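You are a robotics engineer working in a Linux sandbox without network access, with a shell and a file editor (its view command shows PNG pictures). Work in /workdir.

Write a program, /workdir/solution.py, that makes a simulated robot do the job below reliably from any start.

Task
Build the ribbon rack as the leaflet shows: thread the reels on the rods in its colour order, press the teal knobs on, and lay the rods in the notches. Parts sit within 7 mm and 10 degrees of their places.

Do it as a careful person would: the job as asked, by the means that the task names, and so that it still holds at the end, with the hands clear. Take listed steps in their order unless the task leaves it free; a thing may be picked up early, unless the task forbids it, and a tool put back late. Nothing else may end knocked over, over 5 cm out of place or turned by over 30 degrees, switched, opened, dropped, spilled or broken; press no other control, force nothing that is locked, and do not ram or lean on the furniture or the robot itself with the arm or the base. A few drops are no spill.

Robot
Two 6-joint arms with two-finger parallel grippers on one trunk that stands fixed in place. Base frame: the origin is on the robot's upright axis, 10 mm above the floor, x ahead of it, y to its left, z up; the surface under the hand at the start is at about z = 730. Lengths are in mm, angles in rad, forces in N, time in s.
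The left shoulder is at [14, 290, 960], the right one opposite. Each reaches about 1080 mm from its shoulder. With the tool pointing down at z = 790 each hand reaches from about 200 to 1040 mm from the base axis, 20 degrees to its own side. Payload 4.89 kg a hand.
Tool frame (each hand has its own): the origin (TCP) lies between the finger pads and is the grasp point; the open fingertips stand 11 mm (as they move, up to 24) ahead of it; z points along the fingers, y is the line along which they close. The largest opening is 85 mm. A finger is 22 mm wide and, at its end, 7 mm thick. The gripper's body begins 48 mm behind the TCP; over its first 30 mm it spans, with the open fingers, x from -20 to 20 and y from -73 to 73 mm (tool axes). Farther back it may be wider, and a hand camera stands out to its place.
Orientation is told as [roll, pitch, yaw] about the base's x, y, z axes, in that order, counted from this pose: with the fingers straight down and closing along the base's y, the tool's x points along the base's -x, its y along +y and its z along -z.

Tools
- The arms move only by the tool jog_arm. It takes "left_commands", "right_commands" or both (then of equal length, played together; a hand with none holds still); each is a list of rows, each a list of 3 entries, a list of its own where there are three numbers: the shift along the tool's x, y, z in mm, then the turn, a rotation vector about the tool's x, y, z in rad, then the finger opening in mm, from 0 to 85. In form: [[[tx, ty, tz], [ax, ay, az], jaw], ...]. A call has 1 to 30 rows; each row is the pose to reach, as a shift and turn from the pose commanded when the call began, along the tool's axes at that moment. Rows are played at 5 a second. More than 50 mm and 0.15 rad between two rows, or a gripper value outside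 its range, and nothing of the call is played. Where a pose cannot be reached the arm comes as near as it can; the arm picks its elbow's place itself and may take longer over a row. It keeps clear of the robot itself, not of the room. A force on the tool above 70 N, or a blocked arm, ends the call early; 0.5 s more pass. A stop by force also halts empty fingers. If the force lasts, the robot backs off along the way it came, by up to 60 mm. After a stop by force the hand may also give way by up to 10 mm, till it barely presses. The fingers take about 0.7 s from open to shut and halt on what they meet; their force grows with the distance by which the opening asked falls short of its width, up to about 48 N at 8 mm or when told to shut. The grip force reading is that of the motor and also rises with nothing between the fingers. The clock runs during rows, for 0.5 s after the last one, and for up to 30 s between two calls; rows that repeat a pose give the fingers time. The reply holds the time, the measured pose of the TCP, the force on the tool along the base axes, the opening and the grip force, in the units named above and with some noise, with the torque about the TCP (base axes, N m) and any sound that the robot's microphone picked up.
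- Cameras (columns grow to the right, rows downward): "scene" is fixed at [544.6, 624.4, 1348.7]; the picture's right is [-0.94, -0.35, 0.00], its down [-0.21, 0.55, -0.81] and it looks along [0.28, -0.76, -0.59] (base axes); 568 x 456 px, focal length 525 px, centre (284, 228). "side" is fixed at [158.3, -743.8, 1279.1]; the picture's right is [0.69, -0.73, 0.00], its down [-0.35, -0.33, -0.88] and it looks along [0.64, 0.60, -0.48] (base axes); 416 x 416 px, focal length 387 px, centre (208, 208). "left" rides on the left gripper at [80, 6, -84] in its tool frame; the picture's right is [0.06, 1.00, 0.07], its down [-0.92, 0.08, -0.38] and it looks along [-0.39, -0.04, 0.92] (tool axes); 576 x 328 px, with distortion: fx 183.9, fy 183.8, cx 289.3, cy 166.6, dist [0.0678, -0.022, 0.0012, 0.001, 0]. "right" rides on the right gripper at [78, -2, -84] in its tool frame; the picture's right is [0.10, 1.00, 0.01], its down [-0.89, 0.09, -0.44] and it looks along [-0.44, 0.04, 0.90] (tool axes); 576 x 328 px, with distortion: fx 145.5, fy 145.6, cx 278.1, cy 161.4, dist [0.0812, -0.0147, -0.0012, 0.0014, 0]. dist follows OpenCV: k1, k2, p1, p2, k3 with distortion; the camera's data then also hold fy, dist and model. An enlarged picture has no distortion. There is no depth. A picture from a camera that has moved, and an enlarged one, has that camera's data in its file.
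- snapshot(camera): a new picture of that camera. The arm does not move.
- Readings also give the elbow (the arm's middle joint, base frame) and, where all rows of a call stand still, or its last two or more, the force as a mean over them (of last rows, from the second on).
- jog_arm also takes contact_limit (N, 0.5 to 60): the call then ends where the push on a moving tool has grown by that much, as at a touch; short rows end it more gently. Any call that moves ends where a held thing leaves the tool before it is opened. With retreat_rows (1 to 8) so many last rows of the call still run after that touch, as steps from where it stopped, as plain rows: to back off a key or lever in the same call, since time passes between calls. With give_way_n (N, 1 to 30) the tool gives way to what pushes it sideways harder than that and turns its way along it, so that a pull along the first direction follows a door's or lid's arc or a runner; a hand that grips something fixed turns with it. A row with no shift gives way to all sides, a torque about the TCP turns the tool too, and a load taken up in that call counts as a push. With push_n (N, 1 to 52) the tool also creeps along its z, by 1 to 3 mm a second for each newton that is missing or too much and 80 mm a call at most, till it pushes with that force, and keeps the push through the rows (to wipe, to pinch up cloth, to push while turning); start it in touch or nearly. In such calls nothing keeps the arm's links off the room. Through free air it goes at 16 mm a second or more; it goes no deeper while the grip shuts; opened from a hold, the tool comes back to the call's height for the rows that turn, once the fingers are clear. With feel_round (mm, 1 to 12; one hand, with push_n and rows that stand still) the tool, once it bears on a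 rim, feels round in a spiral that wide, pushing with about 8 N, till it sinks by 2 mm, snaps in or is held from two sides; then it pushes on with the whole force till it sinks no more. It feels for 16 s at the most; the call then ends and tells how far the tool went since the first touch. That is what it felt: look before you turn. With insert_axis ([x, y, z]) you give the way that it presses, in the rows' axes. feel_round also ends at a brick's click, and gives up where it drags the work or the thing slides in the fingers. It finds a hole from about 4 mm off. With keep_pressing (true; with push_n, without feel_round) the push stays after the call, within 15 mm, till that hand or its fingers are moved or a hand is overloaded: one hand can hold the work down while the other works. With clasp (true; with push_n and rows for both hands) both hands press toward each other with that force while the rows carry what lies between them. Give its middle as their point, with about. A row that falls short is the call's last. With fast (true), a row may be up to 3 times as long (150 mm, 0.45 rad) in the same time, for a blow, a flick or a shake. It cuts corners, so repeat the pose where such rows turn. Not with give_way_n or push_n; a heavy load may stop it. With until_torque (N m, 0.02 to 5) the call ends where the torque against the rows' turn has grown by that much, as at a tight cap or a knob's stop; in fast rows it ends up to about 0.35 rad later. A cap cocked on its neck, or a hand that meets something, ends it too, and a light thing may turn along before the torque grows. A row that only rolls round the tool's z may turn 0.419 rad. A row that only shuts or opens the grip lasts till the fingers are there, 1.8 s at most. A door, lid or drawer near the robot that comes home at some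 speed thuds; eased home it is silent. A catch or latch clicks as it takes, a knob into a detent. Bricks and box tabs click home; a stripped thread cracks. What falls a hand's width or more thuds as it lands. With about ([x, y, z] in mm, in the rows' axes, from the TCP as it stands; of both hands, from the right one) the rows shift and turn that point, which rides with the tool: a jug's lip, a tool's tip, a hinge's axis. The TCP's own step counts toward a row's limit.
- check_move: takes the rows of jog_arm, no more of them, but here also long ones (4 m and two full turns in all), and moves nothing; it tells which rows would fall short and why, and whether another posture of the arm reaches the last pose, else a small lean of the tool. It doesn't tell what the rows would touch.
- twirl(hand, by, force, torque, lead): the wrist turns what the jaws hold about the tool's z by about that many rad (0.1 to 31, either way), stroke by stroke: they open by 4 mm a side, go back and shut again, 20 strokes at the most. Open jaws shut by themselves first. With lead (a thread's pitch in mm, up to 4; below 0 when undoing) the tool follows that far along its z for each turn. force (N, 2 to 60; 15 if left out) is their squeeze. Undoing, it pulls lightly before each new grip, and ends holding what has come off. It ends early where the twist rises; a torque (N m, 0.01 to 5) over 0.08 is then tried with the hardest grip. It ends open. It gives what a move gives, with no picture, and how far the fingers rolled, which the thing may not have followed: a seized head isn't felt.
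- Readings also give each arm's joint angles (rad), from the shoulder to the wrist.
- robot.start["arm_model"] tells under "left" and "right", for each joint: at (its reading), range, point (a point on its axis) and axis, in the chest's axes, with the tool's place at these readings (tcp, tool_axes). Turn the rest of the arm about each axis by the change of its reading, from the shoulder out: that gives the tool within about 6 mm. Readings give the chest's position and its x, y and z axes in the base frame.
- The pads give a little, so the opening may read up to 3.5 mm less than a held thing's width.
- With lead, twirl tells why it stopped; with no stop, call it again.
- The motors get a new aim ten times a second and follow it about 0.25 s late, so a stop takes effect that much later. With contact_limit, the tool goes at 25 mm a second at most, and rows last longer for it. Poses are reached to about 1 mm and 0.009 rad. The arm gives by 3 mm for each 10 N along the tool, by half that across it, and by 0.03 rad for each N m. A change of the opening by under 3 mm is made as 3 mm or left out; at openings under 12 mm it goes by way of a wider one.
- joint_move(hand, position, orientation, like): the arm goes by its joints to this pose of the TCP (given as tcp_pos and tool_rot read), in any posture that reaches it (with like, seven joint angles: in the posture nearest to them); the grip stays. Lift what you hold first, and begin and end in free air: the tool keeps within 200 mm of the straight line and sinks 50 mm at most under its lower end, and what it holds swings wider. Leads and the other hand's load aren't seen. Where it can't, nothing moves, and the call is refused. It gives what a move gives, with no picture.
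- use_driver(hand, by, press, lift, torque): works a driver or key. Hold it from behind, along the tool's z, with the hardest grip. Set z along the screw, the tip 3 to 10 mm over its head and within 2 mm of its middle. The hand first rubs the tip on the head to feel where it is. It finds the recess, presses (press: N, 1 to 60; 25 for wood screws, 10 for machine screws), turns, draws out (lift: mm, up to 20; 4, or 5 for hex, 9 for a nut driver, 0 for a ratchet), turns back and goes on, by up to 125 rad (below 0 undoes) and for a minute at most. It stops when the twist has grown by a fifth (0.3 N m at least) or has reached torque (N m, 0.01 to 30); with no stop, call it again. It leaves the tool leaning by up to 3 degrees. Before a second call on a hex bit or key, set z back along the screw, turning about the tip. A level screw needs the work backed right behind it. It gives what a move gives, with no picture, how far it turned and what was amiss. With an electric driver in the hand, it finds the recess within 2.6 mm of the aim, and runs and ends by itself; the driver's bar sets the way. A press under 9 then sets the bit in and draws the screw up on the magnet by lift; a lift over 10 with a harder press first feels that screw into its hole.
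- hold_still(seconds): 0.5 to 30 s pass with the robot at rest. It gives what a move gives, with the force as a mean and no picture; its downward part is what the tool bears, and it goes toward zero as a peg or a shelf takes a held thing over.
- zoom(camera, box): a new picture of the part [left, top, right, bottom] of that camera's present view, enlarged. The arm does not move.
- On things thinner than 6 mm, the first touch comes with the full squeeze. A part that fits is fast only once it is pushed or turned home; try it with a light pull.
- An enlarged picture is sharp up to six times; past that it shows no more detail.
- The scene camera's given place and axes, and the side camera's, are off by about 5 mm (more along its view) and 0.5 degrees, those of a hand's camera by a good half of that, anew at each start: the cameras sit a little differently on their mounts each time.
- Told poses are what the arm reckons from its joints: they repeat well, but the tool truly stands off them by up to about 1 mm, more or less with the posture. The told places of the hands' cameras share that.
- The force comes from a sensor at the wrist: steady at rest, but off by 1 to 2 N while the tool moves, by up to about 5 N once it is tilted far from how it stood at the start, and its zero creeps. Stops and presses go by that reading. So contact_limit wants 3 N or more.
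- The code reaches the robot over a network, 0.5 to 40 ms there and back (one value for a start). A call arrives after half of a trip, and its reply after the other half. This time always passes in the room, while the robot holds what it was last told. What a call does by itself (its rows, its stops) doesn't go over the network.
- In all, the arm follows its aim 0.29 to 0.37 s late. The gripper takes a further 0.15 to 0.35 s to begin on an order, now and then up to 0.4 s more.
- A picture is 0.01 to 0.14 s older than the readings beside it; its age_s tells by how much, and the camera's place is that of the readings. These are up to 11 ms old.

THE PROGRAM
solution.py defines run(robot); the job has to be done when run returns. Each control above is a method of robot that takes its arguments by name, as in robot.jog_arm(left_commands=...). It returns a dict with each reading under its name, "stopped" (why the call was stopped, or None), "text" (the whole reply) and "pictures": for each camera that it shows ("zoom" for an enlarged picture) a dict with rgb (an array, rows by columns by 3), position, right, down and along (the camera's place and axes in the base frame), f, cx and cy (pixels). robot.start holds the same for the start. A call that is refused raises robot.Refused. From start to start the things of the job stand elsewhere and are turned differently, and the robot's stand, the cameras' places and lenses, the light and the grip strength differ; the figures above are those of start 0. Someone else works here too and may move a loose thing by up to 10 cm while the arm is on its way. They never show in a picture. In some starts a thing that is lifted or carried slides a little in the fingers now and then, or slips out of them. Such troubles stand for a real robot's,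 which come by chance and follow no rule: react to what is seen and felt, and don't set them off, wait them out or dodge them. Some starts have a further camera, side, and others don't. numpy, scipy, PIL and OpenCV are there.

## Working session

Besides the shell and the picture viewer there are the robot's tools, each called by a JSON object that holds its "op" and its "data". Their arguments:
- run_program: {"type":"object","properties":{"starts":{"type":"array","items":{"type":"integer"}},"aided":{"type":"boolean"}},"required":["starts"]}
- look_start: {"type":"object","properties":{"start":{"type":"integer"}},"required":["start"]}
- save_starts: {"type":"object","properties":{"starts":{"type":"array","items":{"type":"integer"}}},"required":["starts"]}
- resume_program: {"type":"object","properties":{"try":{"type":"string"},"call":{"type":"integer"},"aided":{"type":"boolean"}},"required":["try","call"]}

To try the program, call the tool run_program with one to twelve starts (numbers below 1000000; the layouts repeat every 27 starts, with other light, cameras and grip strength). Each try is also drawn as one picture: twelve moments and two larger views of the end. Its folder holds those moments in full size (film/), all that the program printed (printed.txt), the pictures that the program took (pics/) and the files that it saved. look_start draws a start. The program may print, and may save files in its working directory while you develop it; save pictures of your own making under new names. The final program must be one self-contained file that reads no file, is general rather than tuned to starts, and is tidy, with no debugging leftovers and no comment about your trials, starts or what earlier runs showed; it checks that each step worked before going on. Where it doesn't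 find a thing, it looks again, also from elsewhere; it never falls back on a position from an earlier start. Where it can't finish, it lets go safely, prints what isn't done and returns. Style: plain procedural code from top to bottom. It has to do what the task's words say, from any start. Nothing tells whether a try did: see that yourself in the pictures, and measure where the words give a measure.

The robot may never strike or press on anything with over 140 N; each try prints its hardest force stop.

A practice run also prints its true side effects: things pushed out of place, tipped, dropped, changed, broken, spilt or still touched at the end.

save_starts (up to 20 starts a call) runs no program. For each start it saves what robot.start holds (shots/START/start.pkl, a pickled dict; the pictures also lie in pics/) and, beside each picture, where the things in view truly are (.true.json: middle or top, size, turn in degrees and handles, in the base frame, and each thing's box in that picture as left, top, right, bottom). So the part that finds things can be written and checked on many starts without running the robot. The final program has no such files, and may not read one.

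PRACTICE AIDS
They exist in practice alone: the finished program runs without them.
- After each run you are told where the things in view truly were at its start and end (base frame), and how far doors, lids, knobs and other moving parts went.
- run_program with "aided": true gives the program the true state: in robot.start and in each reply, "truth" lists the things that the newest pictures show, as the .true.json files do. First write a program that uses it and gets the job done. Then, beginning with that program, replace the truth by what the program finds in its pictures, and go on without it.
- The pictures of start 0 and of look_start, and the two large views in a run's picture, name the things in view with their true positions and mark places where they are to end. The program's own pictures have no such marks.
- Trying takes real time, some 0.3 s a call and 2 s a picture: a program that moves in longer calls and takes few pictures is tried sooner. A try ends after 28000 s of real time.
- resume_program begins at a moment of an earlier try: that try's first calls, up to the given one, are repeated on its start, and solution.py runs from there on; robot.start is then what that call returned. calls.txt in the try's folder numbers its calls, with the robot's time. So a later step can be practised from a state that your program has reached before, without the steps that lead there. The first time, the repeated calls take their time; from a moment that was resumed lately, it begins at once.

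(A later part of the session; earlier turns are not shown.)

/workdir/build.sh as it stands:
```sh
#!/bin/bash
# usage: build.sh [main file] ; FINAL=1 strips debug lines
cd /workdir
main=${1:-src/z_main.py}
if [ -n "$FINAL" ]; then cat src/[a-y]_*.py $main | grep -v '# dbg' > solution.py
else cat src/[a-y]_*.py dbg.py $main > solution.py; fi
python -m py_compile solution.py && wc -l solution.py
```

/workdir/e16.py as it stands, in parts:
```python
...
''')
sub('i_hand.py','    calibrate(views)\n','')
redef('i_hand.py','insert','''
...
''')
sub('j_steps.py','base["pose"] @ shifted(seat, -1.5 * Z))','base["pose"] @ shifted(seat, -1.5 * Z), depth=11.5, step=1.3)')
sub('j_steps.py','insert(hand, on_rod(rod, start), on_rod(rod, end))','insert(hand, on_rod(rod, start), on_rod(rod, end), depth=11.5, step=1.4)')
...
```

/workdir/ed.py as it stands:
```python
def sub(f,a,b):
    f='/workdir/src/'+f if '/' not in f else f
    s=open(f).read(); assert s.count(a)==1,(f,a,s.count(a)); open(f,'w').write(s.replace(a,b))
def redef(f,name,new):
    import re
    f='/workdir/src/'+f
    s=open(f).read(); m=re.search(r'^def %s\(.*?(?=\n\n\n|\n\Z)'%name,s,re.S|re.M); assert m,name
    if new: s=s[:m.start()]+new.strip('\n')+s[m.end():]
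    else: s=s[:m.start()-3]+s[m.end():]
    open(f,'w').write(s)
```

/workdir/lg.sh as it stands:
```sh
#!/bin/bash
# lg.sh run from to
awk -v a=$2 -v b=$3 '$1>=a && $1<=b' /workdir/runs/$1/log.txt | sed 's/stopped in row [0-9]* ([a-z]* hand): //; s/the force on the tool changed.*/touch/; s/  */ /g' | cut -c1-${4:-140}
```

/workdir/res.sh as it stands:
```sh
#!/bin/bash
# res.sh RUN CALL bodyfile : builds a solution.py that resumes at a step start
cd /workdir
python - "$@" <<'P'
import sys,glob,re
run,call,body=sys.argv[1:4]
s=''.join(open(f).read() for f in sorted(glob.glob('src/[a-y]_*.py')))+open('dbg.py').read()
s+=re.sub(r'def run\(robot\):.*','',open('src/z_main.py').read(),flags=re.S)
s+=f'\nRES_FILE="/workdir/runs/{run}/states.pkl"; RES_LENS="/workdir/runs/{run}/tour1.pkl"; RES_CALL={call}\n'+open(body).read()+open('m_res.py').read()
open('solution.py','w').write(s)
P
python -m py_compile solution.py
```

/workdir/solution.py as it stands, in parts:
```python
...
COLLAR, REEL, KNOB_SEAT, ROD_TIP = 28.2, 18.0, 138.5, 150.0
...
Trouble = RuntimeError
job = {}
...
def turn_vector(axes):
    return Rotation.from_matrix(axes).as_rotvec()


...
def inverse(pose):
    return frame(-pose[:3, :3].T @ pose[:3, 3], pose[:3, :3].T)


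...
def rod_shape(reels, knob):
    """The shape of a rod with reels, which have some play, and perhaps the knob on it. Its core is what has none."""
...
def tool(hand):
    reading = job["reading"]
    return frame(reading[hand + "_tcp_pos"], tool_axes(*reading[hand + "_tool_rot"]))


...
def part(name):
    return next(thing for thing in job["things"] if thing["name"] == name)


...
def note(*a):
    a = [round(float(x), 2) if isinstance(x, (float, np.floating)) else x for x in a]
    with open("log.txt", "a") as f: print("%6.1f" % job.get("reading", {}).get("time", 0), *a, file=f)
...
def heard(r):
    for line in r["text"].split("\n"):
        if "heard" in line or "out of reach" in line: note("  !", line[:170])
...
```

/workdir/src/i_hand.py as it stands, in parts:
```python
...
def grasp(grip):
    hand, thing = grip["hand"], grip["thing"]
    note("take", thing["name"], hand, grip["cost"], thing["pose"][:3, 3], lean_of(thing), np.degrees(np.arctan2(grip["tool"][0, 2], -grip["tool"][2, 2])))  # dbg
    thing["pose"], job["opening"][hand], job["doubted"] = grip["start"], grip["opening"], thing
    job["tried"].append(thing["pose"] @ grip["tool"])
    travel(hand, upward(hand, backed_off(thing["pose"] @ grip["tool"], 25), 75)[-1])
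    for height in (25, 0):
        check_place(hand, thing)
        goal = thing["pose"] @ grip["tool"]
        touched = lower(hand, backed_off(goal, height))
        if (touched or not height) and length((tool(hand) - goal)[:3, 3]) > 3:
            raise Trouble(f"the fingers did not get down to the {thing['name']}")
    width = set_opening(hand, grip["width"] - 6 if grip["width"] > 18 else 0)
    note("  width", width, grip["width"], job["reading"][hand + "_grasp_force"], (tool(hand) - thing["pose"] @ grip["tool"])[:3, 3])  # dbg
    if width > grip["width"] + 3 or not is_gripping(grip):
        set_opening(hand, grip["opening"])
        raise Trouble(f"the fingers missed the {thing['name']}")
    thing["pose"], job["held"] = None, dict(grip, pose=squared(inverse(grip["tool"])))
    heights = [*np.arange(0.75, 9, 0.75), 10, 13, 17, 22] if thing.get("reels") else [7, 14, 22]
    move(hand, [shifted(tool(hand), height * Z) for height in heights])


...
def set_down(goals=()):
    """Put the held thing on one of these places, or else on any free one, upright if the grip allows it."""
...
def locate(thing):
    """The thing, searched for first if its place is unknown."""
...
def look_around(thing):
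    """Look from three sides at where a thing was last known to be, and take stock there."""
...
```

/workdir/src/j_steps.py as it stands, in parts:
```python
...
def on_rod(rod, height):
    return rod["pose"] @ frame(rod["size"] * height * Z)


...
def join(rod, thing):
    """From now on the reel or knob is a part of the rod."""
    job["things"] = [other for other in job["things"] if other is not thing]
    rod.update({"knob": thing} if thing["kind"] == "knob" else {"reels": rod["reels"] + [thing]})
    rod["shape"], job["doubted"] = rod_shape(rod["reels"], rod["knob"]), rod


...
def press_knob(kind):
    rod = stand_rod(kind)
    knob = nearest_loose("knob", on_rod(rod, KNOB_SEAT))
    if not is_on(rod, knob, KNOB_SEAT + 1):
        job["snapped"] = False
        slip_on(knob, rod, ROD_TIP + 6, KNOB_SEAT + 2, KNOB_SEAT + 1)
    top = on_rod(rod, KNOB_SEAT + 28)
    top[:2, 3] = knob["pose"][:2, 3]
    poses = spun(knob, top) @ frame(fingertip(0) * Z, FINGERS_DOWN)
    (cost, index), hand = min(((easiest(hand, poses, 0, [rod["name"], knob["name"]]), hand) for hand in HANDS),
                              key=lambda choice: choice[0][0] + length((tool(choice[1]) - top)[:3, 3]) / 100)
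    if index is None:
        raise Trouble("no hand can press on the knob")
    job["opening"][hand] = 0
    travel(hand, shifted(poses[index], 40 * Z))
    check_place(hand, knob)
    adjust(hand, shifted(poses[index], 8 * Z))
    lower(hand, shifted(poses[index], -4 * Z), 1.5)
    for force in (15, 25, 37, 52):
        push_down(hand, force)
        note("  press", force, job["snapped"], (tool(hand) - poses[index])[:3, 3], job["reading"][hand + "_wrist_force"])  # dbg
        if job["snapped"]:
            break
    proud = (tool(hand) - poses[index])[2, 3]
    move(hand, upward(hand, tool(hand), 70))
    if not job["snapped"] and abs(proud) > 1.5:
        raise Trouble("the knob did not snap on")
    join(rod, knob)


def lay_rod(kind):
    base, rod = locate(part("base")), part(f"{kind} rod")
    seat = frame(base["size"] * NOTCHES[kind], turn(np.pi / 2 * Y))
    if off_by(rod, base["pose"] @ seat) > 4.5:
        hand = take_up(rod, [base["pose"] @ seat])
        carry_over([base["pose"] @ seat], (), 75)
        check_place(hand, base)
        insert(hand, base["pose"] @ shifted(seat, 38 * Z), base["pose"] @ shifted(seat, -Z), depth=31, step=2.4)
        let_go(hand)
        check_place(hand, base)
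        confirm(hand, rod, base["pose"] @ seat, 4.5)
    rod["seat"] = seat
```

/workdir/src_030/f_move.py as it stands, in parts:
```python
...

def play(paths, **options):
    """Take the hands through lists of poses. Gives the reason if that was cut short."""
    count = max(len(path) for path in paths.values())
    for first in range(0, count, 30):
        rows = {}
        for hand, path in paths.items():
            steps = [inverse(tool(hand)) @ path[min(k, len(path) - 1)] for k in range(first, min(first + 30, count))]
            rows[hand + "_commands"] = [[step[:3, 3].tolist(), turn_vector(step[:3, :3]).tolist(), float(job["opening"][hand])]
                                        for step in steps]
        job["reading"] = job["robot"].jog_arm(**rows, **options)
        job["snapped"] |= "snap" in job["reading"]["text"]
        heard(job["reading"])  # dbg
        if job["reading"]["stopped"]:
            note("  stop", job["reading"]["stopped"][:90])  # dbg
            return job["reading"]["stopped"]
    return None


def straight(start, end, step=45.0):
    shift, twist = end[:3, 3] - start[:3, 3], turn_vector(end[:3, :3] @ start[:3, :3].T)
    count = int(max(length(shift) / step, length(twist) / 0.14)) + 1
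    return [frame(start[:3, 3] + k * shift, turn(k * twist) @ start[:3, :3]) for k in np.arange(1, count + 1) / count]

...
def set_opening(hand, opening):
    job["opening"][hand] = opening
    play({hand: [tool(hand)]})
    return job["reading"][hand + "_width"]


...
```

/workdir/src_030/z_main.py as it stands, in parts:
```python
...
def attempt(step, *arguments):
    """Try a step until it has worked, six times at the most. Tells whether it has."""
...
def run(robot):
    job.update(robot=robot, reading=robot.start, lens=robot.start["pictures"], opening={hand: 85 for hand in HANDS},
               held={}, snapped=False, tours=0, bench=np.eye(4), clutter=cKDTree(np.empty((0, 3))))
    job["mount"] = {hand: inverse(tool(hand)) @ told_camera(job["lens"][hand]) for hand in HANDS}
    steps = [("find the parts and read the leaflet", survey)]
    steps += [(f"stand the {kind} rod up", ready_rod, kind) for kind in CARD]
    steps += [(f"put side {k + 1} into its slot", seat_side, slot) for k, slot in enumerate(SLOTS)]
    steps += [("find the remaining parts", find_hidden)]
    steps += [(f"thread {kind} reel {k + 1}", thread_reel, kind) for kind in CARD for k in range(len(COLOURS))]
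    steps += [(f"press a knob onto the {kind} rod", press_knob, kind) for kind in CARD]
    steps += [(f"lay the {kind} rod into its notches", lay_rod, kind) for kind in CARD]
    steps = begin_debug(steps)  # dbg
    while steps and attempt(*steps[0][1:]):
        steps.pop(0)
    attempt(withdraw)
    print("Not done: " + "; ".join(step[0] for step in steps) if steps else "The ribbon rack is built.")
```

```bash
cd /workdir && cp -r src src_031 && cat > e17.py <<'EOF'
from ed import *
redef('f_move.py','play','''
def play(paths, **options):
    """Take the hands through lists of poses, listening more often with a loaded rod. Gives the reason if that was cut short."""
    count = max(len(path) for path in paths.values())
    batch = 6 if job["held"] and job["held"]["thing"].get("knob") and not options else 30
    for first in range(0, count, batch):
        rows = {}
        for hand, path in paths.items():
            steps = [inverse(tool(hand)) @ path[min(k, len(path) - 1)] for k in range(first, min(first + batch, count))]
            rows[hand + "_commands"] = [[step[:3, 3].tolist(), turn_vector(step[:3, :3]).tolist(), float(job["opening"][hand])]
                                        for step in steps]
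        job["reading"] = job["robot"].jog_arm(**rows, **options)
        sounds = {sound for sound in ("snap", "pop") if sound in job["reading"]["text"]}
        job["heard"] |= sounds
        heard(job["reading"])  # dbg
        if "pop" in sounds:
            raise Trouble("a knob has come off")
        if job["reading"]["stopped"]:
            note("  stop", job["reading"]["stopped"][:90])  # dbg
            return job["reading"]["stopped"]
    return None
''')
sub('i_hand.py','''    width = set_opening(hand, grip["width"] - 6 if grip["width"] > 18 else 0)
''','''    for squeeze in (4, 7) if thing.get("knob") else (6,):
        width = set_opening(hand, grip["width"] - squeeze if grip["width"] > 18 else 0)
        if job["reading"][hand + "_grasp_force"] > 11:
            break
''')
sub('i_hand.py','''    heights = [*np.arange(0.75, 9, 0.75), 10, 13, 17, 22] if thing.get("reels") else [7, 14, 22]''',
'''    heights = [*np.arange(0.75, 11, 0.75), 12, 15, 18, 22] if thing.get("reels") else [7, 14, 22]''')
sub('j_steps.py','''        job["snapped"] = False
''','''        job["heard"].discard("snap")
''')
sub('j_steps.py','force, job["snapped"], (tool','force, job["heard"], (tool')
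sub('j_steps.py','''        if job["snapped"]:''','''        if "snap" in job["heard"]:''')
sub('j_steps.py','''    if not job["snapped"] and abs(proud) > 1.5:
        raise Trouble("the knob did not snap on")
    join(rod, knob)
''','''    if "snap" not in job["heard"] and abs(proud) > 1.5:
        raise Trouble("the knob did not snap on")
    join(rod, knob)
    job["heard"].clear()


def mend_rod(kind):
    """After its knob has come off: stand the rod up again, see where the knob is, and press it on anew."""
    rod = part(f"{kind} rod")
    if rod["knob"]:
        if job["held"]:
            set_down()
        knob = dict(rod["knob"], pose=on_rod(locate(rod), KNOB_SEAT))
        job["things"].append(knob)
        rod.update(knob=None, shape=rod_shape(rod["reels"], None))
        look_around(knob)
    press_knob(kind)
''')
sub('j_steps.py','''def lay_rod(kind):
''','''def lay_rod(kind):
    if "pop" in job["heard"]:
        mend_rod(kind)
''')
sub('z_main.py','snapped=False','heard=set()')
EOF
python e17.py && ./build.sh && grep -n "snapped" solution.py
cat > b3.py <<'EOF'
def RES_BODY():
    job["heard"] = set()
    global carry_over
    real = carry_over
    def once(*a):
        global carry_over
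        carry_over = real
        job["heard"].add("pop")
        raise Trouble("pretended pop")
    carry_over = once
    print(attempt(lay_rod, "twine"), attempt(withdraw))
EOF
./res.sh 031_start51 469 b3.py
```

```text
1792 solution.py
```

{"op": "resume_program", "data": {"try": "031_start51", "call": 469, "aided": true}}

```text
start 51: the program ran to its end; ended at 894 s after 99 calls; force stops 0; side effects: none; picture: runs/036_start51/film.png
truly, at the start (base frame, mm): ribbon rack base middle [653.0, -89.0, 757.0], turned -81.0 degrees; rack side middle [747.0, 181.0, 806.0], turned 85.0 degrees; reel rod middle [775.0, 132.0, 827.0], turned 142.0 degrees; pink twine reel middle [678.0, 129.0, 764.0], turned 42.0 degrees; yellow twine reel middle [483.0, -490.0, 760.0], turned 76.0 degrees; green twine reel middle [684.0, 245.0, 764.0], turned 98.0 degrees; blue twine reel middle [485.0, -251.0, 764.0], turned 42.0 degrees; purple twine reel middle [589.0, 45.0, 757.0], turned -58.0 degrees; red twine reel middle [628.0, -272.0, 764.0], turned -94.0 degrees; rack side middle [724.0, -407.0, 806.0], turned 77.0 degrees; reel rod middle [580.0, -354.0, 827.0], turned -162.0 degrees; blue ribbon reel middle [749.0, -218.0, 757.0], turned -142.0 degrees; red ribbon reel middle [683.0, 317.0, 762.0], turned 126.0 degrees; yellow ribbon reel middle [776.0, -391.0, 763.0], turned 87.0 degrees; purple ribbon reel middle [457.0, 187.0, 761.0], turned 151.0 degrees; pink ribbon reel middle [596.0, 185.0, 764.0], turned 90.0 degrees
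truly, at the end (base frame, mm): ribbon rack base middle [654.0, -90.0, 757.0], turned -81.0 degrees; rack side middle [645.0, -28.0, 801.0], turned 9.0 degrees; reel rod middle [619.0, -87.0, 803.0], turned -171.0 degrees; pink twine reel middle [613.0, -51.0, 802.0], turned 9.0 degrees; yellow twine reel middle [616.0, -68.0, 802.0], turned -171.0 degrees; green twine reel middle [619.0, -88.0, 802.0], turned -171.0 degrees; blue twine reel middle [622.0, -105.0, 802.0], turned -171.0 degrees; purple twine reel middle [625.0, -122.0, 802.0], turned 9.0 degrees; red twine reel middle [627.0, -139.0, 802.0], turned 9.0 degrees; rack side middle [665.0, -151.0, 801.0], turned 9.0 degrees; reel rod middle [688.0, -78.0, 836.0], turned 9.0 degrees; blue ribbon reel middle [683.0, -42.0, 835.0], turned 9.0 degrees; red ribbon reel middle [685.0, -59.0, 835.0], turned 9.0 degrees; yellow ribbon reel middle [688.0, -76.0, 835.0], turned -171.0 degrees; purple ribbon reel middle [691.0, -96.0, 835.0], turned -171.0 degrees; pink ribbon reel middle [694.0, -113.0, 835.0], turned 9.0 degrees
Trouble: pretended pop
Trouble: the knob did not snap on
True True
```

```bash
cd /workdir && ./lg.sh 036_start51 0 2000 130 | grep -v core; ./build.sh
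```

```text
 736.1 STEP lay_rod ('twine',) 0 call 469
 736.1 take twine rod right 4.02 [489.75 -55.41 746.56] 0.0 -65.0
 741.1 place twine rod 0.89 [-0.38 0.07 0. ]
 744.8 place twine rod 0.88 [-0.2 0.25 0.01]
 748.0 width 37.6 38.12 17.9 [ 0.68 -0.34 0.36]
 753.6 TROUBLE pretended pop
 753.6 STEP lay_rod ('twine',) 1 call 478
 762.8 load twine rod 0.87 [-0.57 -0.76 0.6 ] [0.18 0.89 0.36]
 768.2 stop touch
 768.2 down [ 0.66 0.23 -2.92] [0.8, -1.8, 1.7]
 771.5 place twine rod 0.94 [ 1.08 -0.28 0.01]
 792.1 stock []
 798.5 place second knob 0.83 [ 0.38 -0.38 -0.04]
 803.3 stop touch
 804.7 press 15 {'pop'} [ 1.04 -0.32 -0.91] [-0.2, 0.8, 15.7]
 806.2 press 25 {'pop'} [ 1.34 -0.22 -1.11] [-0.4, 0.8, 23.9]
 807.6 press 37 {'pop'} [ 1.94 -0.62 -1.41] [-1.1, 1.4, 36.9]
 809.1 press 52 {'pop'} [ 2.74 -1.22 -1.51] [-1.7, 2.1, 52.6]
 810.3 TROUBLE the knob did not snap on
 810.3 STEP lay_rod ('twine',) 2 call 516
 828.0 stock []
 834.1 place second knob 0.84 [ 0.29 -0.25 -0.03]
 838.8 stop touch
 840.2 press 15 {'pop'} [ 0.99 -0.19 -0.79] [-0.1, 0.8, 13.0]
 841.7 press 25 {'pop'} [ 1.09 -1.09 -1.19] [-0.7, 1.4, 26.2]
 843.1 press 37 {'pop'} [ 1.89 -1.39 -1.19] [-1.2, 1.2, 35.4]
 844.6 press 52 {'pop'} [ 2.39 -1.79 -1.39] [-1.5, 2.1, 51.1]
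 845.8 take twine rod right 4.75 [492.12 24.61 748.93] 0.0 -65.0
 853.4 place twine rod 0.93 [ 1.03 -2.06 -0.01]
 857.4 place twine rod 0.92 [ 0.07 0.07 -0.06]
 861.0 width 37.3 38.12 18.3 [-0.36 -0.3 -0.06]
 877.2 slipped? 0.63 0.85
 877.2 load twine rod 0.85 [-3.7 1.64 6.72] [-0.18 0.73 -0.45]
 877.2 place base 0.87 [-1.16 -0.09 -0.02]
 885.7 in [-0.34 0.77 -0.05] [0. 0. 0.] [0.9, 3.3, 0.4]
 888.8 place base 0.86 [ 0.23 -0.21 -0.02]
 888.8 place twine rod 0.78 [ 0.13 -0.52 -0.04]
 888.8 STEP withdraw () 0 call 567
1792 solution.py
```

```bash
cd /workdir && python - <<'EOF'
from ed import *
sub('j_steps.py','and abs(proud) > 1.5:','and not -3 < proud < 1.5:')
EOF
./build.sh
```

```text
1792 solution.py
```

{"op": "run_program", "data": {"starts": [63,64,65,66,67,68,70,71,72,73,74,75], "aided": true}}

```text
start 63: the program ran to its end; ended at 797 s after 506 calls; force stops 0; side effects: none; picture: runs/037_start63/film.png
truly, at the start (base frame, mm): ribbon rack base middle [600.0, 36.0, 742.0], turned 160.0 degrees; rack side middle [692.0, 328.0, 791.0], turned 105.0 degrees; reel rod middle [522.0, 190.0, 812.0], turned -116.0 degrees; pink twine reel middle [547.0, 300.0, 750.0], turned -68.0 degrees; yellow twine reel middle [470.0, -380.0, 747.0], turned 83.0 degrees; green twine reel middle [446.0, 227.0, 750.0], turned 144.0 degrees; blue twine reel middle [740.0, -123.0, 750.0], turned -146.0 degrees; purple twine reel middle [471.0, 165.0, 750.0], turned -136.0 degrees; red twine reel middle [527.0, -273.0, 750.0], turned 134.0 degrees; rack side middle [737.0, -237.0, 791.0], turned 96.0 degrees; reel rod middle [665.0, -192.0, 812.0], turned 151.0 degrees; blue ribbon reel middle [479.0, -185.0, 750.0], turned 41.0 degrees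; red ribbon reel middle [758.0, 350.0, 742.0], turned 159.0 degrees; yellow ribbon reel middle [609.0, -274.0, 750.0], turned -75.0 degrees; purple ribbon reel middle [618.0, 405.0, 750.0], turned -62.0 degrees; pink ribbon reel middle [599.0, -343.0, 750.0], turned -166.0 degrees
truly, at the end (base frame, mm): ribbon rack base middle [600.0, 36.0, 742.0], turned 160.0 degrees; rack side middle [541.0, 57.0, 787.0], turned -110.0 degrees; reel rod middle [619.0, 64.0, 788.0], turned -110.0 degrees; pink twine reel middle [653.0, 52.0, 787.0], turned -110.0 degrees; yellow twine reel middle [637.0, 58.0, 787.0], turned 70.0 degrees; green twine reel middle [618.0, 65.0, 787.0], turned 70.0 degrees; blue twine reel middle [602.0, 71.0, 787.0], turned -110.0 degrees; purple twine reel middle [585.0, 76.0, 787.0], turned -110.0 degrees; red twine reel middle [569.0, 82.0, 787.0], turned 70.0 degrees; rack side middle [658.0, 14.0, 787.0], turned -110.0 degrees; reel rod middle [598.0, -1.0, 822.0], turned 70.0 degrees; blue ribbon reel middle [632.0, -13.0, 821.0], turned 70.0 degrees; red ribbon reel middle [615.0, -7.0, 821.0], turned 70.0 degrees; yellow ribbon reel middle [597.0, -1.0, 821.0], turned -110.0 degrees; purple ribbon reel middle [581.0, 5.0, 821.0], turned -109.0 degrees; pink ribbon reel middle [565.0, 11.0, 821.0], turned -109.0 degrees
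Trouble: the red twine reel is not where it was expected
The ribbon rack is built.

start 64: the program ran to its end; ended at 798 s after 551 calls; force stops 0; side effects: none; picture: runs/037_start64/film.png
truly, at the start (base frame, mm): ribbon rack base middle [771.0, 52.0, 748.0], turned 12.0 degrees; rack side middle [876.0, 353.0, 800.0], turned 96.0 degrees; reel rod middle [762.0, 276.0, 822.0], turned -17.0 degrees; pink twine reel middle [936.0, 380.0, 753.0], turned -148.0 degrees; yellow twine reel middle [920.0, -296.0, 756.0], turned -67.0 degrees; green twine reel middle [842.0, -291.0, 756.0], turned -34.0 degrees; blue twine reel middle [661.0, 229.0, 756.0], turned 53.0 degrees; purple twine reel middle [781.0, 398.0, 756.0], turned -108.0 degrees; red twine reel middle [736.0, -154.0, 756.0], turned -141.0 degrees; rack side middle [902.0, -190.0, 800.0], turned 97.0 degrees; reel rod middle [773.0, -196.0, 822.0], turned 106.0 degrees; blue ribbon reel middle [624.0, -199.0, 756.0], turned -161.0 degrees; red ribbon reel middle [600.0, 406.0, 756.0], turned -67.0 degrees; yellow ribbon reel middle [943.0, -181.0, 756.0], turned -149.0 degrees; purple ribbon reel middle [677.0, 452.0, 756.0], turned -109.0 degrees; pink ribbon reel middle [635.0, -128.0, 756.0], turned 99.0 degrees
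truly, at the end (base frame, mm): ribbon rack base middle [772.0, 52.0, 748.0], turned 12.0 degrees; rack side middle [835.0, 66.0, 795.0], turned 102.0 degrees; reel rod middle [755.0, 86.0, 832.0], turned 102.0 degrees; pink twine reel middle [735.0, 7.0, 796.0], turned 102.0 degrees; yellow twine reel middle [752.0, 11.0, 796.0], turned -78.0 degrees; green twine reel middle [773.0, 15.0, 796.0], turned -78.0 degrees; blue twine reel middle [791.0, 19.0, 796.0], turned -78.0 degrees; purple twine reel middle [809.0, 23.0, 796.0], turned 102.0 degrees; red twine reel middle [826.0, 27.0, 796.0], turned 102.0 degrees; rack side middle [708.0, 38.0, 795.0], turned 102.0 degrees; reel rod middle [772.0, 15.0, 797.0], turned 102.0 degrees; blue ribbon reel middle [719.0, 78.0, 831.0], turned 102.0 degrees; red ribbon reel middle [738.0, 82.0, 831.0], turned 102.0 degrees; yellow ribbon reel middle [756.0, 86.0, 831.0], turned 102.0 degrees; purple ribbon reel middle [774.0, 90.0, 831.0], turned -80.0 degrees; pink ribbon reel middle [792.0, 94.0, 831.0], turned -78.0 degrees
The ribbon rack is built.

start 65: the program ran to its end; ended at 738 s after 480 calls; force stops 0; side effects: none; picture: runs/037_start65/film.png
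truly, at the start (base frame, mm): ribbon rack base middle [694.0, 65.0, 745.0], turned 23.0 degrees; rack side middle [693.0, 344.0, 795.0], turned 106.0 degrees; reel rod middle [443.0, 297.0, 817.0], turned -86.0 degrees; pink twine reel middle [542.0, 296.0, 752.0], turned 85.0 degrees; yellow twine reel middle [480.0, 226.0, 752.0], turned -36.0 degrees; green twine reel middle [559.0, -315.0, 752.0], turned 117.0 degrees; blue twine reel middle [813.0, -244.0, 752.0], turned -140.0 degrees; purple twine reel middle [731.0, -249.0, 752.0], turned 60.0 degrees; red twine reel middle [534.0, 193.0, 752.0], turned 112.0 degrees; rack side middle [775.0, -198.0, 795.0], turned 94.0 degrees; reel rod middle [608.0, -112.0, 817.0], turned 58.0 degrees; blue ribbon reel middle [698.0, -344.0, 749.0], turned 56.0 degrees; red ribbon reel middle [780.0, 337.0, 750.0], turned 117.0 degrees; yellow ribbon reel middle [722.0, -90.0, 752.0], turned -144.0 degrees; purple ribbon reel middle [640.0, 456.0, 752.0], turned 114.0 degrees; pink ribbon reel middle [621.0, -252.0, 752.0], turned -51.0 degrees
truly, at the end (base frame, mm): ribbon rack base middle [695.0, 65.0, 745.0], turned 23.0 degrees; rack side middle [753.0, 89.0, 791.0], turned 113.0 degrees; reel rod middle [674.0, 93.0, 826.0], turned 113.0 degrees; pink twine reel middle [666.0, 16.0, 791.0], turned -67.0 degrees; yellow twine reel middle [682.0, 22.0, 791.0], turned -68.0 degrees; green twine reel middle [701.0, 30.0, 791.0], turned -66.0 degrees; blue twine reel middle [717.0, 37.0, 791.0], turned 113.0 degrees; purple twine reel middle [734.0, 44.0, 791.0], turned -67.0 degrees; red twine reel middle [750.0, 51.0, 791.0], turned -67.0 degrees; rack side middle [636.0, 40.0, 791.0], turned 113.0 degrees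; reel rod middle [700.0, 30.0, 792.0], turned -67.0 degrees; blue ribbon reel middle [640.0, 79.0, 825.0], turned -67.0 degrees; red ribbon reel middle [657.0, 87.0, 825.0], turned -68.0 degrees; yellow ribbon reel middle [675.0, 94.0, 825.0], turned 113.0 degrees; purple ribbon reel middle [691.0, 101.0, 825.0], turned -68.0 degrees; pink ribbon reel middle [708.0, 108.0, 825.0], turned -67.0 degrees
The ribbon rack is built.

start 66: the program ran to its end; ended at 813 s after 520 calls; force stops 0; side effects: none; picture: runs/037_start66/film.png
truly, at the start (base frame, mm): ribbon rack base middle [673.0, 97.0, 752.0], turned -141.0 degrees; rack side middle [794.0, 414.0, 800.0], turned 111.0 degrees; reel rod middle [592.0, 336.0, 821.0], turned 99.0 degrees; pink twine reel middle [549.0, 219.0, 752.0], turned -124.0 degrees; yellow twine reel middle [784.0, -223.0, 759.0], turned -78.0 degrees; green twine reel middle [525.0, 448.0, 756.0], turned -162.0 degrees; blue twine reel middle [671.0, -63.0, 759.0], turned 47.0 degrees; purple twine reel middle [738.0, 512.0, 759.0], turned -149.0 degrees; red twine reel middle [573.0, -250.0, 759.0], turned -89.0 degrees; rack side middle [844.0, -172.0, 800.0], turned 85.0 degrees; reel rod middle [876.0, -113.0, 821.0], turned 76.0 degrees; blue ribbon reel middle [729.0, -274.0, 759.0], turned 43.0 degrees; red ribbon reel middle [633.0, 256.0, 759.0], turned -125.0 degrees; yellow ribbon reel middle [713.0, 276.0, 759.0], turned -139.0 degrees; purple ribbon reel middle [870.0, 368.0, 757.0], turned 158.0 degrees; pink ribbon reel middle [626.0, -124.0, 759.0], turned 70.0 degrees
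truly, at the end (base frame, mm): ribbon rack base middle [673.0, 98.0, 752.0], turned -141.0 degrees; rack side middle [720.0, 137.0, 796.0], turned -51.0 degrees; reel rod middle [701.0, 78.0, 830.0], turned 129.0 degrees; pink twine reel middle [685.0, 152.0, 796.0], turned -51.0 degrees; yellow twine reel middle [672.0, 141.0, 796.0], turned -51.0 degrees; green twine reel middle [657.0, 128.0, 796.0], turned 129.0 degrees; blue twine reel middle [644.0, 117.0, 796.0], turned -51.0 degrees; purple twine reel middle [630.0, 107.0, 796.0], turned -51.0 degrees; red twine reel middle [617.0, 96.0, 796.0], turned -51.0 degrees; rack side middle [625.0, 60.0, 796.0], turned -51.0 degrees; reel rod middle [658.0, 129.0, 797.0], turned 129.0 degrees; blue ribbon reel middle [729.0, 100.0, 829.0], turned -51.0 degrees; red ribbon reel middle [716.0, 90.0, 829.0], turned -51.0 degrees; yellow ribbon reel middle [700.0, 77.0, 829.0], turned -51.0 degrees; purple ribbon reel middle [687.0, 66.0, 829.0], turned 129.0 degrees; pink ribbon reel middle [674.0, 55.0, 829.0], turned 129.0 degrees
Trouble: the pink ribbon reel is not where it was expected
The ribbon rack is built.

start 67: the program ran to its end; ended at 760 s after 471 calls; force stops 0; side effects: none; picture: runs/037_start67/film.png
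truly, at the start (base frame, mm): ribbon rack base middle [806.0, -4.0, 739.0], turned 102.0 degrees; rack side middle [852.0, 265.0, 789.0], turned 88.0 degrees; reel rod middle [707.0, 152.0, 811.0], turned 33.0 degrees; pink twine reel middle [677.0, -417.0, 747.0], turned -41.0 degrees; yellow twine reel middle [592.0, 202.0, 747.0], turned 143.0 degrees; green twine reel middle [556.0, 370.0, 739.0], turned 15.0 degrees; blue twine reel middle [722.0, -384.0, 747.0], turned 78.0 degrees; purple twine reel middle [752.0, 215.0, 747.0], turned 64.0 degrees; red twine reel middle [726.0, -194.0, 747.0], turned -143.0 degrees; rack side middle [884.0, -241.0, 789.0], turned 106.0 degrees; reel rod middle [899.0, -145.0, 811.0], turned -43.0 degrees; blue ribbon reel middle [616.0, -290.0, 744.0], turned 78.0 degrees; red ribbon reel middle [778.0, -280.0, 747.0], turned 55.0 degrees; yellow ribbon reel middle [669.0, 211.0, 747.0], turned 46.0 degrees; purple ribbon reel middle [641.0, 386.0, 747.0], turned 81.0 degrees; pink ribbon reel middle [722.0, 372.0, 747.0], turned 159.0 degrees
truly, at the end (base frame, mm): ribbon rack base middle [806.0, -4.0, 739.0], turned 102.0 degrees; rack side middle [793.0, 58.0, 785.0], turned -168.0 degrees; reel rod middle [773.0, -21.0, 821.0], turned -168.0 degrees; pink twine reel middle [850.0, -42.0, 785.0], turned 12.0 degrees; yellow twine reel middle [847.0, -25.0, 785.0], turned 11.0 degrees; green twine reel middle [842.0, -4.0, 785.0], turned 12.0 degrees; blue twine reel middle [839.0, 13.0, 785.0], turned -168.0 degrees; purple twine reel middle [835.0, 30.0, 785.0], turned 12.0 degrees; red twine reel middle [832.0, 48.0, 785.0], turned -168.0 degrees; rack side middle [819.0, -67.0, 785.0], turned -168.0 degrees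; reel rod middle [843.0, -6.0, 786.0], turned 12.0 degrees; blue ribbon reel middle [781.0, -57.0, 820.0], turned 12.0 degrees; red ribbon reel middle [778.0, -40.0, 820.0], turned 12.0 degrees; yellow ribbon reel middle [773.0, -19.0, 820.0], turned 12.0 degrees; purple ribbon reel middle [769.0, -2.0, 820.0], turned 12.0 degrees; pink ribbon reel middle [765.0, 15.0, 820.0], turned 12.0 degrees
The ribbon rack is built.

start 68: the program ran to its end; ended at 768 s after 473 calls; force stops 0; side effects: none; picture: runs/037_start68/film.png
truly, at the start (base frame, mm): ribbon rack base middle [777.0, 79.0, 744.0], turned 118.0 degrees; rack side middle [813.0, 358.0, 795.0], turned 89.0 degrees; reel rod middle [767.0, 384.0, 817.0], turned 71.0 degrees; pink twine reel middle [658.0, 221.0, 748.0], turned 92.0 degrees; yellow twine reel middle [609.0, -71.0, 749.0], turned -127.0 degrees; green twine reel middle [525.0, 467.0, 750.0], turned -122.0 degrees; blue twine reel middle [575.0, 315.0, 752.0], turned -2.0 degrees; purple twine reel middle [660.0, -116.0, 752.0], turned -107.0 degrees; red twine reel middle [869.0, -83.0, 752.0], turned -16.0 degrees; rack side middle [843.0, -155.0, 795.0], turned 104.0 degrees; reel rod middle [782.0, -75.0, 817.0], turned 44.0 degrees; blue ribbon reel middle [602.0, -346.0, 750.0], turned 178.0 degrees; red ribbon reel middle [732.0, 269.0, 752.0], turned -161.0 degrees; yellow ribbon reel middle [797.0, -322.0, 744.0], turned -13.0 degrees; purple ribbon reel middle [615.0, -165.0, 752.0], turned -160.0 degrees; pink ribbon reel middle [687.0, 323.0, 752.0], turned 160.0 degrees
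truly, at the end (base frame, mm): ribbon rack base middle [777.0, 79.0, 744.0], turned 118.0 degrees; rack side middle [747.0, 136.0, 791.0], turned -152.0 degrees; reel rod middle [750.0, 54.0, 827.0], turned 28.0 degrees; pink twine reel middle [830.0, 54.0, 791.0], turned -152.0 degrees; yellow twine reel middle [822.0, 70.0, 791.0], turned -152.0 degrees; green twine reel middle [812.0, 88.0, 792.0], turned 28.0 degrees; blue twine reel middle [804.0, 104.0, 792.0], turned 28.0 degrees; purple twine reel middle [796.0, 120.0, 792.0], turned 28.0 degrees; red twine reel middle [787.0, 136.0, 791.0], turned -152.0 degrees; rack side middle [808.0, 22.0, 791.0], turned -152.0 degrees; reel rod middle [813.0, 87.0, 793.0], turned -152.0 degrees; blue ribbon reel middle [768.0, 21.0, 826.0], turned -152.0 degrees; red ribbon reel middle [760.0, 36.0, 826.0], turned -152.0 degrees; yellow ribbon reel middle [750.0, 55.0, 826.0], turned 28.0 degrees; purple ribbon reel middle [741.0, 71.0, 826.0], turned -152.0 degrees; pink ribbon reel middle [733.0, 87.0, 826.0], turned -152.0 degrees
The ribbon rack is built.

start 70: the program ran to its end; ended at 770 s after 471 calls; force stops 0; side effects: none; picture: runs/037_start70/film.png
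truly, at the start (base frame, mm): ribbon rack base middle [622.0, -6.0, 748.0], turned 83.0 degrees; rack side middle [734.0, 236.0, 797.0], turned 78.0 degrees; reel rod middle [669.0, 289.0, 818.0], turned 102.0 degrees; pink twine reel middle [499.0, 229.0, 755.0], turned 38.0 degrees; yellow twine reel middle [679.0, -304.0, 755.0], turned 49.0 degrees; green twine reel middle [660.0, 177.0, 755.0], turned 67.0 degrees; blue twine reel middle [764.0, -149.0, 748.0], turned 164.0 degrees; purple twine reel middle [748.0, 135.0, 755.0], turned 30.0 degrees; red twine reel middle [538.0, -260.0, 755.0], turned 120.0 degrees; rack side middle [732.0, -284.0, 797.0], turned 78.0 degrees; reel rod middle [781.0, -234.0, 818.0], turned 75.0 degrees; blue ribbon reel middle [476.0, -343.0, 755.0], turned 68.0 degrees; red ribbon reel middle [573.0, 170.0, 755.0], turned 153.0 degrees; yellow ribbon reel middle [489.0, 356.0, 755.0], turned -85.0 degrees; purple ribbon reel middle [543.0, -329.0, 755.0], turned -121.0 degrees; pink ribbon reel middle [619.0, 331.0, 755.0], turned -74.0 degrees
truly, at the end (base frame, mm): ribbon rack base middle [622.0, -6.0, 748.0], turned 83.0 degrees; rack side middle [630.0, 56.0, 793.0], turned 173.0 degrees; reel rod middle [586.0, -10.0, 828.0], turned -7.0 degrees; pink twine reel middle [650.0, -55.0, 793.0], turned -7.0 degrees; yellow twine reel middle [652.0, -38.0, 793.0], turned 173.0 degrees; green twine reel middle [655.0, -18.0, 793.0], turned 173.0 degrees; blue twine reel middle [657.0, -1.0, 793.0], turned 173.0 degrees; purple twine reel middle [659.0, 16.0, 793.0], turned -7.0 degrees; red twine reel middle [661.0, 33.0, 793.0], turned -7.0 degrees; rack side middle [614.0, -68.0, 793.0], turned 173.0 degrees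; reel rod middle [655.0, -20.0, 794.0], turned 173.0 degrees; blue ribbon reel middle [581.0, -46.0, 827.0], turned -8.0 degrees; red ribbon reel middle [584.0, -29.0, 827.0], turned -7.0 degrees; yellow ribbon reel middle [586.0, -9.0, 827.0], turned 172.0 degrees; purple ribbon reel middle [589.0, 8.0, 827.0], turned 173.0 degrees; pink ribbon reel middle [591.0, 26.0, 827.0], turned 173.0 degrees
The ribbon rack is built.

start 71: the program ran to its end; ended at 1037 s after 952 calls; force stops 0; side effects: rr knob0 on the floor; picture: runs/037_start71/film.png
truly, at the start (base frame, mm): ribbon rack base middle [672.0, -20.0, 741.0], turned -169.0 degrees; rack side middle [777.0, 288.0, 790.0], turned 93.0 degrees; reel rod middle [671.0, 135.0, 803.0], turned -178.0 degrees; pink twine reel middle [626.0, 261.0, 749.0], turned 131.0 degrees; yellow twine reel middle [597.0, -390.0, 749.0], turned -115.0 degrees; green twine reel middle [484.0, 327.0, 741.0], turned 179.0 degrees; blue twine reel middle [822.0, -310.0, 749.0], turned -51.0 degrees; purple twine reel middle [503.0, 165.0, 746.0], turned -81.0 degrees; red twine reel middle [831.0, -122.0, 741.0], turned -79.0 degrees; rack side middle [788.0, -270.0, 790.0], turned 92.0 degrees; reel rod middle [721.0, -332.0, 811.0], turned -13.0 degrees; blue ribbon reel middle [561.0, 253.0, 749.0], turned -77.0 degrees; red ribbon reel middle [612.0, 391.0, 749.0], turned 179.0 degrees; yellow ribbon reel middle [791.0, -376.0, 749.0], turned 174.0 degrees; purple ribbon reel middle [611.0, -300.0, 749.0], turned -66.0 degrees; pink ribbon reel middle [688.0, -386.0, 749.0], turned 29.0 degrees
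truly, at the end (base frame, mm): ribbon rack base middle [672.0, -20.0, 741.0], turned -169.0 degrees; rack side middle [612.0, -32.0, 786.0], turned -79.0 degrees; reel rod middle [671.0, 135.0, 803.0], turned -178.0 degrees; pink twine reel middle [600.0, -199.0, 775.0], turned 91.0 degrees; yellow twine reel middle [600.0, -200.0, 792.0], turned -87.0 degrees; green twine reel middle [600.0, -199.0, 809.0], turned 134.0 degrees; blue twine reel middle [599.0, -199.0, 826.0], turned -36.0 degrees; purple twine reel middle [600.0, -199.0, 843.0], turned -68.0 degrees; red twine reel middle [600.0, -200.0, 860.0], turned -94.0 degrees; rack side middle [733.0, -8.0, 786.0], turned -78.0 degrees; reel rod middle [599.0, -200.0, 811.0], turned 4.0 degrees; blue ribbon reel middle [670.0, 135.0, 768.0], turned -89.0 degrees; red ribbon reel middle [671.0, 134.0, 784.0], turned 149.0 degrees; yellow ribbon reel middle [670.0, 135.0, 801.0], turned -105.0 degrees; purple ribbon reel middle [670.0, 134.0, 818.0], turned -1.0 degrees; pink ribbon reel middle [670.0, 135.0, 835.0], turned 75.0 degrees
Trouble: the blue ribbon reel is not where it was expected
Trouble: the yellow ribbon reel slipped out of the fingers
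Trouble: the purple ribbon reel slipped out of the fingers
Trouble: stopped in row 1 (right hand): the held thing left the tool; the commanded pose is now the measured one
Trouble: the second knob slipped out of the fingers
Trouble: the second knob is nowhere to be seen
Trouble: the second knob is nowhere to be seen
Trouble: the second knob is nowhere to be seen
Trouble: the second knob is nowhere to be seen
Trouble: the second knob is nowhere to be seen
Trouble: the second knob is nowhere to be seen
Not done: press a knob onto the twine rod; lay the ribbon rod into its notches; lay the twine rod into its notches

start 72: the program ran to its end; ended at 762 s after 473 calls; force stops 0; side effects: none; picture: runs/037_start72/film.png
truly, at the start (base frame, mm): ribbon rack base middle [770.0, 43.0, 754.0], turned -171.0 degrees; rack side middle [793.0, 303.0, 803.0], turned 87.0 degrees; reel rod middle [822.0, 249.0, 823.0], turned -33.0 degrees; pink twine reel middle [765.0, -266.0, 762.0], turned -96.0 degrees; yellow twine reel middle [523.0, -380.0, 754.0], turned -49.0 degrees; green twine reel middle [547.0, 420.0, 762.0], turned -172.0 degrees; blue twine reel middle [761.0, -324.0, 762.0], turned 60.0 degrees; purple twine reel middle [549.0, 211.0, 762.0], turned -73.0 degrees; red twine reel middle [706.0, 253.0, 762.0], turned 45.0 degrees; rack side middle [816.0, -219.0, 803.0], turned 90.0 degrees; reel rod middle [659.0, -120.0, 823.0], turned 129.0 degrees; blue ribbon reel middle [633.0, 299.0, 762.0], turned -74.0 degrees; red ribbon reel middle [590.0, -237.0, 762.0], turned 0.0 degrees; yellow ribbon reel middle [549.0, 354.0, 762.0], turned -160.0 degrees; purple ribbon reel middle [667.0, -283.0, 762.0], turned -113.0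 degrees; pink ribbon reel middle [634.0, 384.0, 762.0], turned -159.0 degrees
truly, at the end (base frame, mm): ribbon rack base middle [769.0, 44.0, 754.0], turned -171.0 degrees; rack side middle [829.0, 53.0, 798.0], turned -81.0 degrees; reel rod middle [782.0, 11.0, 832.0], turned -81.0 degrees; pink twine reel middle [807.0, 83.0, 799.0], turned -81.0 degrees; yellow twine reel middle [791.0, 81.0, 799.0], turned 99.0 degrees; green twine reel middle [771.0, 77.0, 799.0], turned -81.0 degrees; blue twine reel middle [754.0, 75.0, 799.0], turned 99.0 degrees; purple twine reel middle [737.0, 72.0, 799.0], turned 99.0 degrees; red twine reel middle [721.0, 70.0, 799.0], turned 99.0 degrees; rack side middle [709.0, 34.0, 798.0], turned -81.0 degrees; reel rod middle [772.0, 78.0, 800.0], turned -81.0 degrees; blue ribbon reel middle [817.0, 17.0, 831.0], turned -81.0 degrees; red ribbon reel middle [801.0, 14.0, 831.0], turned -81.0 degrees; yellow ribbon reel middle [780.0, 11.0, 831.0], turned 99.0 degrees; purple ribbon reel middle [764.0, 8.0, 831.0], turned -81.0 degrees; pink ribbon reel middle [747.0, 6.0, 831.0], turned 99.0 degrees
The ribbon rack is built.

start 73: the program ran to its end; ended at 1015 s after 803 calls; force stops 1, the hardest at 70 N; side effects: rr twine pink on the floor; rr twine yellow on the floor; rr twine blue on the floor; rr rod1 on the floor; rr twine blue was dropped, not set down; picture: runs/037_start73/film.png
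truly, at the start (base frame, mm): ribbon rack base middle [722.0, -33.0, 743.0], turned 106.0 degrees; rack side middle [800.0, 294.0, 793.0], turned 106.0 degrees; reel rod middle [560.0, 267.0, 815.0], turned 37.0 degrees; pink twine reel middle [585.0, -333.0, 751.0], turned 165.0 degrees; yellow twine reel middle [667.0, -211.0, 751.0], turned -60.0 degrees; green twine reel middle [707.0, 365.0, 751.0], turned -17.0 degrees; blue twine reel middle [711.0, -401.0, 751.0], turned -87.0 degrees; purple twine reel middle [529.0, 168.0, 747.0], turned 72.0 degrees; red twine reel middle [620.0, 196.0, 751.0], turned -65.0 degrees; rack side middle [854.0, -278.0, 793.0], turned 97.0 degrees; reel rod middle [638.0, -321.0, 815.0], turned -113.0 degrees; blue ribbon reel middle [613.0, 348.0, 751.0], turned -55.0 degrees; red ribbon reel middle [714.0, -270.0, 751.0], turned 27.0 degrees; yellow ribbon reel middle [801.0, -352.0, 751.0], turned -9.0 degrees; purple ribbon reel middle [614.0, 135.0, 751.0], turned -39.0 degrees; pink ribbon reel middle [575.0, -228.0, 751.0], turned -9.0 degrees
truly, at the end (base frame, mm): ribbon rack base middle [730.0, -30.0, 743.0], turned 103.0 degrees; rack side middle [716.0, 33.0, 789.0], turned -167.0 degrees; reel rod middle [699.0, -47.0, 824.0], turned -167.0 degrees; pink twine reel middle [-1381.0, 2746.0, 14.0], turned -173.0 degrees; yellow twine reel middle [573.0, 2058.0, 3.0], turned 136.0 degrees; green twine reel middle [198.0, 45.0, 55.0], turned -17.0 degrees; blue twine reel middle [-268.0, -607.0, 3.0], turned -16.0 degrees; purple twine reel middle [-1440.0, 472.0, 763.0], turned 22.0 degrees; red twine reel middle [1071.0, -649.0, 743.0], turned 8.0 degrees; rack side middle [744.0, -92.0, 789.0], turned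 -167.0 degrees; reel rod middle [274.0, -185.0, 5.0], turned -37.0 degrees; blue ribbon reel middle [706.0, -81.0, 823.0], turned -167.0 degrees; red ribbon reel middle [703.0, -63.0, 823.0], turned -167.0 degrees; yellow ribbon reel middle [699.0, -46.0, 823.0], turned -167.0 degrees; purple ribbon reel middle [695.0, -29.0, 823.0], turned -167.0 degrees; pink ribbon reel middle [691.0, -12.0, 823.0], turned -167.0 degrees
Trouble: the ribbon rod slipped out of the fingers
Trouble: a knob has come off
Trouble: the twine rod slipped out of the fingers
Trouble: the twine rod is nowhere to be seen
Trouble: the twine rod is nowhere to be seen
Trouble: the twine rod is nowhere to be seen
Trouble: the twine rod is nowhere to be seen
Not done: lay the twine rod into its notches

start 74: the program ran to its end; ended at 783 s after 480 calls; force stops 0; side effects: none; picture: runs/037_start74/film.png
truly, at the start (base frame, mm): ribbon rack base middle [658.0, -72.0, 747.0], turned 141.0 degrees; rack side middle [838.0, 184.0, 796.0], turned 86.0 degrees; reel rod middle [700.0, 131.0, 818.0], turned 118.0 degrees; pink twine reel middle [649.0, 261.0, 754.0], turned -134.0 degrees; yellow twine reel middle [578.0, -468.0, 747.0], turned -72.0 degrees; green twine reel middle [722.0, 274.0, 754.0], turned 62.0 degrees; blue twine reel middle [651.0, -333.0, 754.0], turned 160.0 degrees; purple twine reel middle [573.0, 74.0, 752.0], turned 133.0 degrees; red twine reel middle [758.0, -271.0, 754.0], turned -53.0 degrees; rack side middle [817.0, -352.0, 796.0], turned 82.0 degrees; reel rod middle [676.0, -476.0, 810.0], turned 110.0 degrees; blue ribbon reel middle [588.0, -312.0, 754.0], turned -147.0 degrees; red ribbon reel middle [801.0, 335.0,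 747.0], turned -52.0 degrees; yellow ribbon reel middle [611.0, 185.0, 754.0], turned 143.0 degrees; purple ribbon reel middle [747.0, 79.0, 754.0], turned -72.0 degrees; pink ribbon reel middle [535.0, -241.0, 751.0], turned 179.0 degrees
truly, at the end (base frame, mm): ribbon rack base middle [659.0, -72.0, 747.0], turned 141.0 degrees; rack side middle [610.0, -33.0, 792.0], turned -129.0 degrees; reel rod middle [687.0, -50.0, 794.0], turned 51.0 degrees; pink twine reel middle [716.0, -73.0, 793.0], turned 51.0 degrees; yellow twine reel middle [702.0, -62.0, 793.0], turned -129.0 degrees; green twine reel middle [687.0, -50.0, 793.0], turned -129.0 degrees; blue twine reel middle [673.0, -38.0, 793.0], turned -129.0 degrees; purple twine reel middle [659.0, -27.0, 793.0], turned 51.0 degrees; red twine reel middle [646.0, -16.0, 793.0], turned -129.0 degrees; rack side middle [708.0, -112.0, 792.0], turned -129.0 degrees; reel rod middle [645.0, -105.0, 827.0], turned -129.0 degrees; blue ribbon reel middle [673.0, -128.0, 826.0], turned -129.0 degrees; red ribbon reel middle [660.0, -117.0, 826.0], turned -129.0 degrees; yellow ribbon reel middle [644.0, -104.0, 826.0], turned -130.0 degrees; purple ribbon reel middle [630.0, -93.0, 826.0], turned 50.0 degrees; pink ribbon reel middle [617.0, -82.0, 826.0], turned -130.0 degrees
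Trouble: the blue twine reel slipped out of the fingers
The ribbon rack is built.

start 75: the program ran to its end; ended at 785 s after 496 calls; force stops 0; side effects: none; picture: runs/037_start75/film.png
truly, at the start (base frame, mm): ribbon rack base middle [586.0, 25.0, 749.0], turned -31.0 degrees; rack side middle [730.0, 299.0, 797.0], turned 78.0 degrees; reel rod middle [477.0, 248.0, 818.0], turned 82.0 degrees; pink twine reel middle [567.0, -196.0, 756.0], turned 23.0 degrees; yellow twine reel middle [604.0, -278.0, 756.0], turned 133.0 degrees; green twine reel middle [482.0, 447.0, 755.0], turned 166.0 degrees; blue twine reel middle [680.0, -267.0, 756.0], turned -25.0 degrees; purple twine reel middle [704.0, 178.0, 754.0], turned 25.0 degrees; red twine reel middle [571.0, 303.0, 756.0], turned -104.0 degrees; rack side middle [727.0, -229.0, 797.0], turned 92.0 degrees; reel rod middle [729.0, -123.0, 818.0], turned -106.0 degrees; blue ribbon reel middle [648.0, -167.0, 756.0], turned 168.0 degrees; red ribbon reel middle [617.0, 217.0, 756.0], turned -100.0 degrees; yellow ribbon reel middle [469.0, -257.0, 756.0], turned 26.0 degrees; purple ribbon reel middle [697.0, 405.0, 756.0], turned -66.0 degrees; pink ribbon reel middle [684.0, -326.0, 756.0], turned 79.0 degrees
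truly, at the end (base frame, mm): ribbon rack base middle [586.0, 24.0, 749.0], turned -30.0 degrees; rack side middle [533.0, 55.0, 793.0], turned 59.0 degrees; reel rod middle [562.0, -1.0, 795.0], turned -120.0 degrees; pink twine reel middle [531.0, 18.0, 794.0], turned -120.0 degrees; yellow twine reel middle [546.0, 9.0, 794.0], turned 60.0 degrees; green twine reel middle [560.0, 0.0, 794.0], turned -121.0 degrees; blue twine reel middle [578.0, -10.0, 794.0], turned -120.0 degrees; purple twine reel middle [593.0, -19.0, 794.0], turned -120.0 degrees; red twine reel middle [607.0, -27.0, 794.0], turned 60.0 degrees; rack side middle [639.0, -7.0, 793.0], turned 60.0 degrees; reel rod middle [595.0, 56.0, 827.0], turned 60.0 degrees; blue ribbon reel middle [565.0, 75.0, 826.0], turned 60.0 degrees; red ribbon reel middle [579.0, 66.0, 826.0], turned 60.0 degrees; yellow ribbon reel middle [597.0, 55.0, 826.0], turned -120.0 degrees; purple ribbon reel middle [611.0, 47.0, 826.0], turned 60.0 degrees; pink ribbon reel middle [626.0, 38.0, 826.0], turned 60.0 degrees
Trouble: the blue ribbon reel is not where it was expected
The ribbon rack is built.
```

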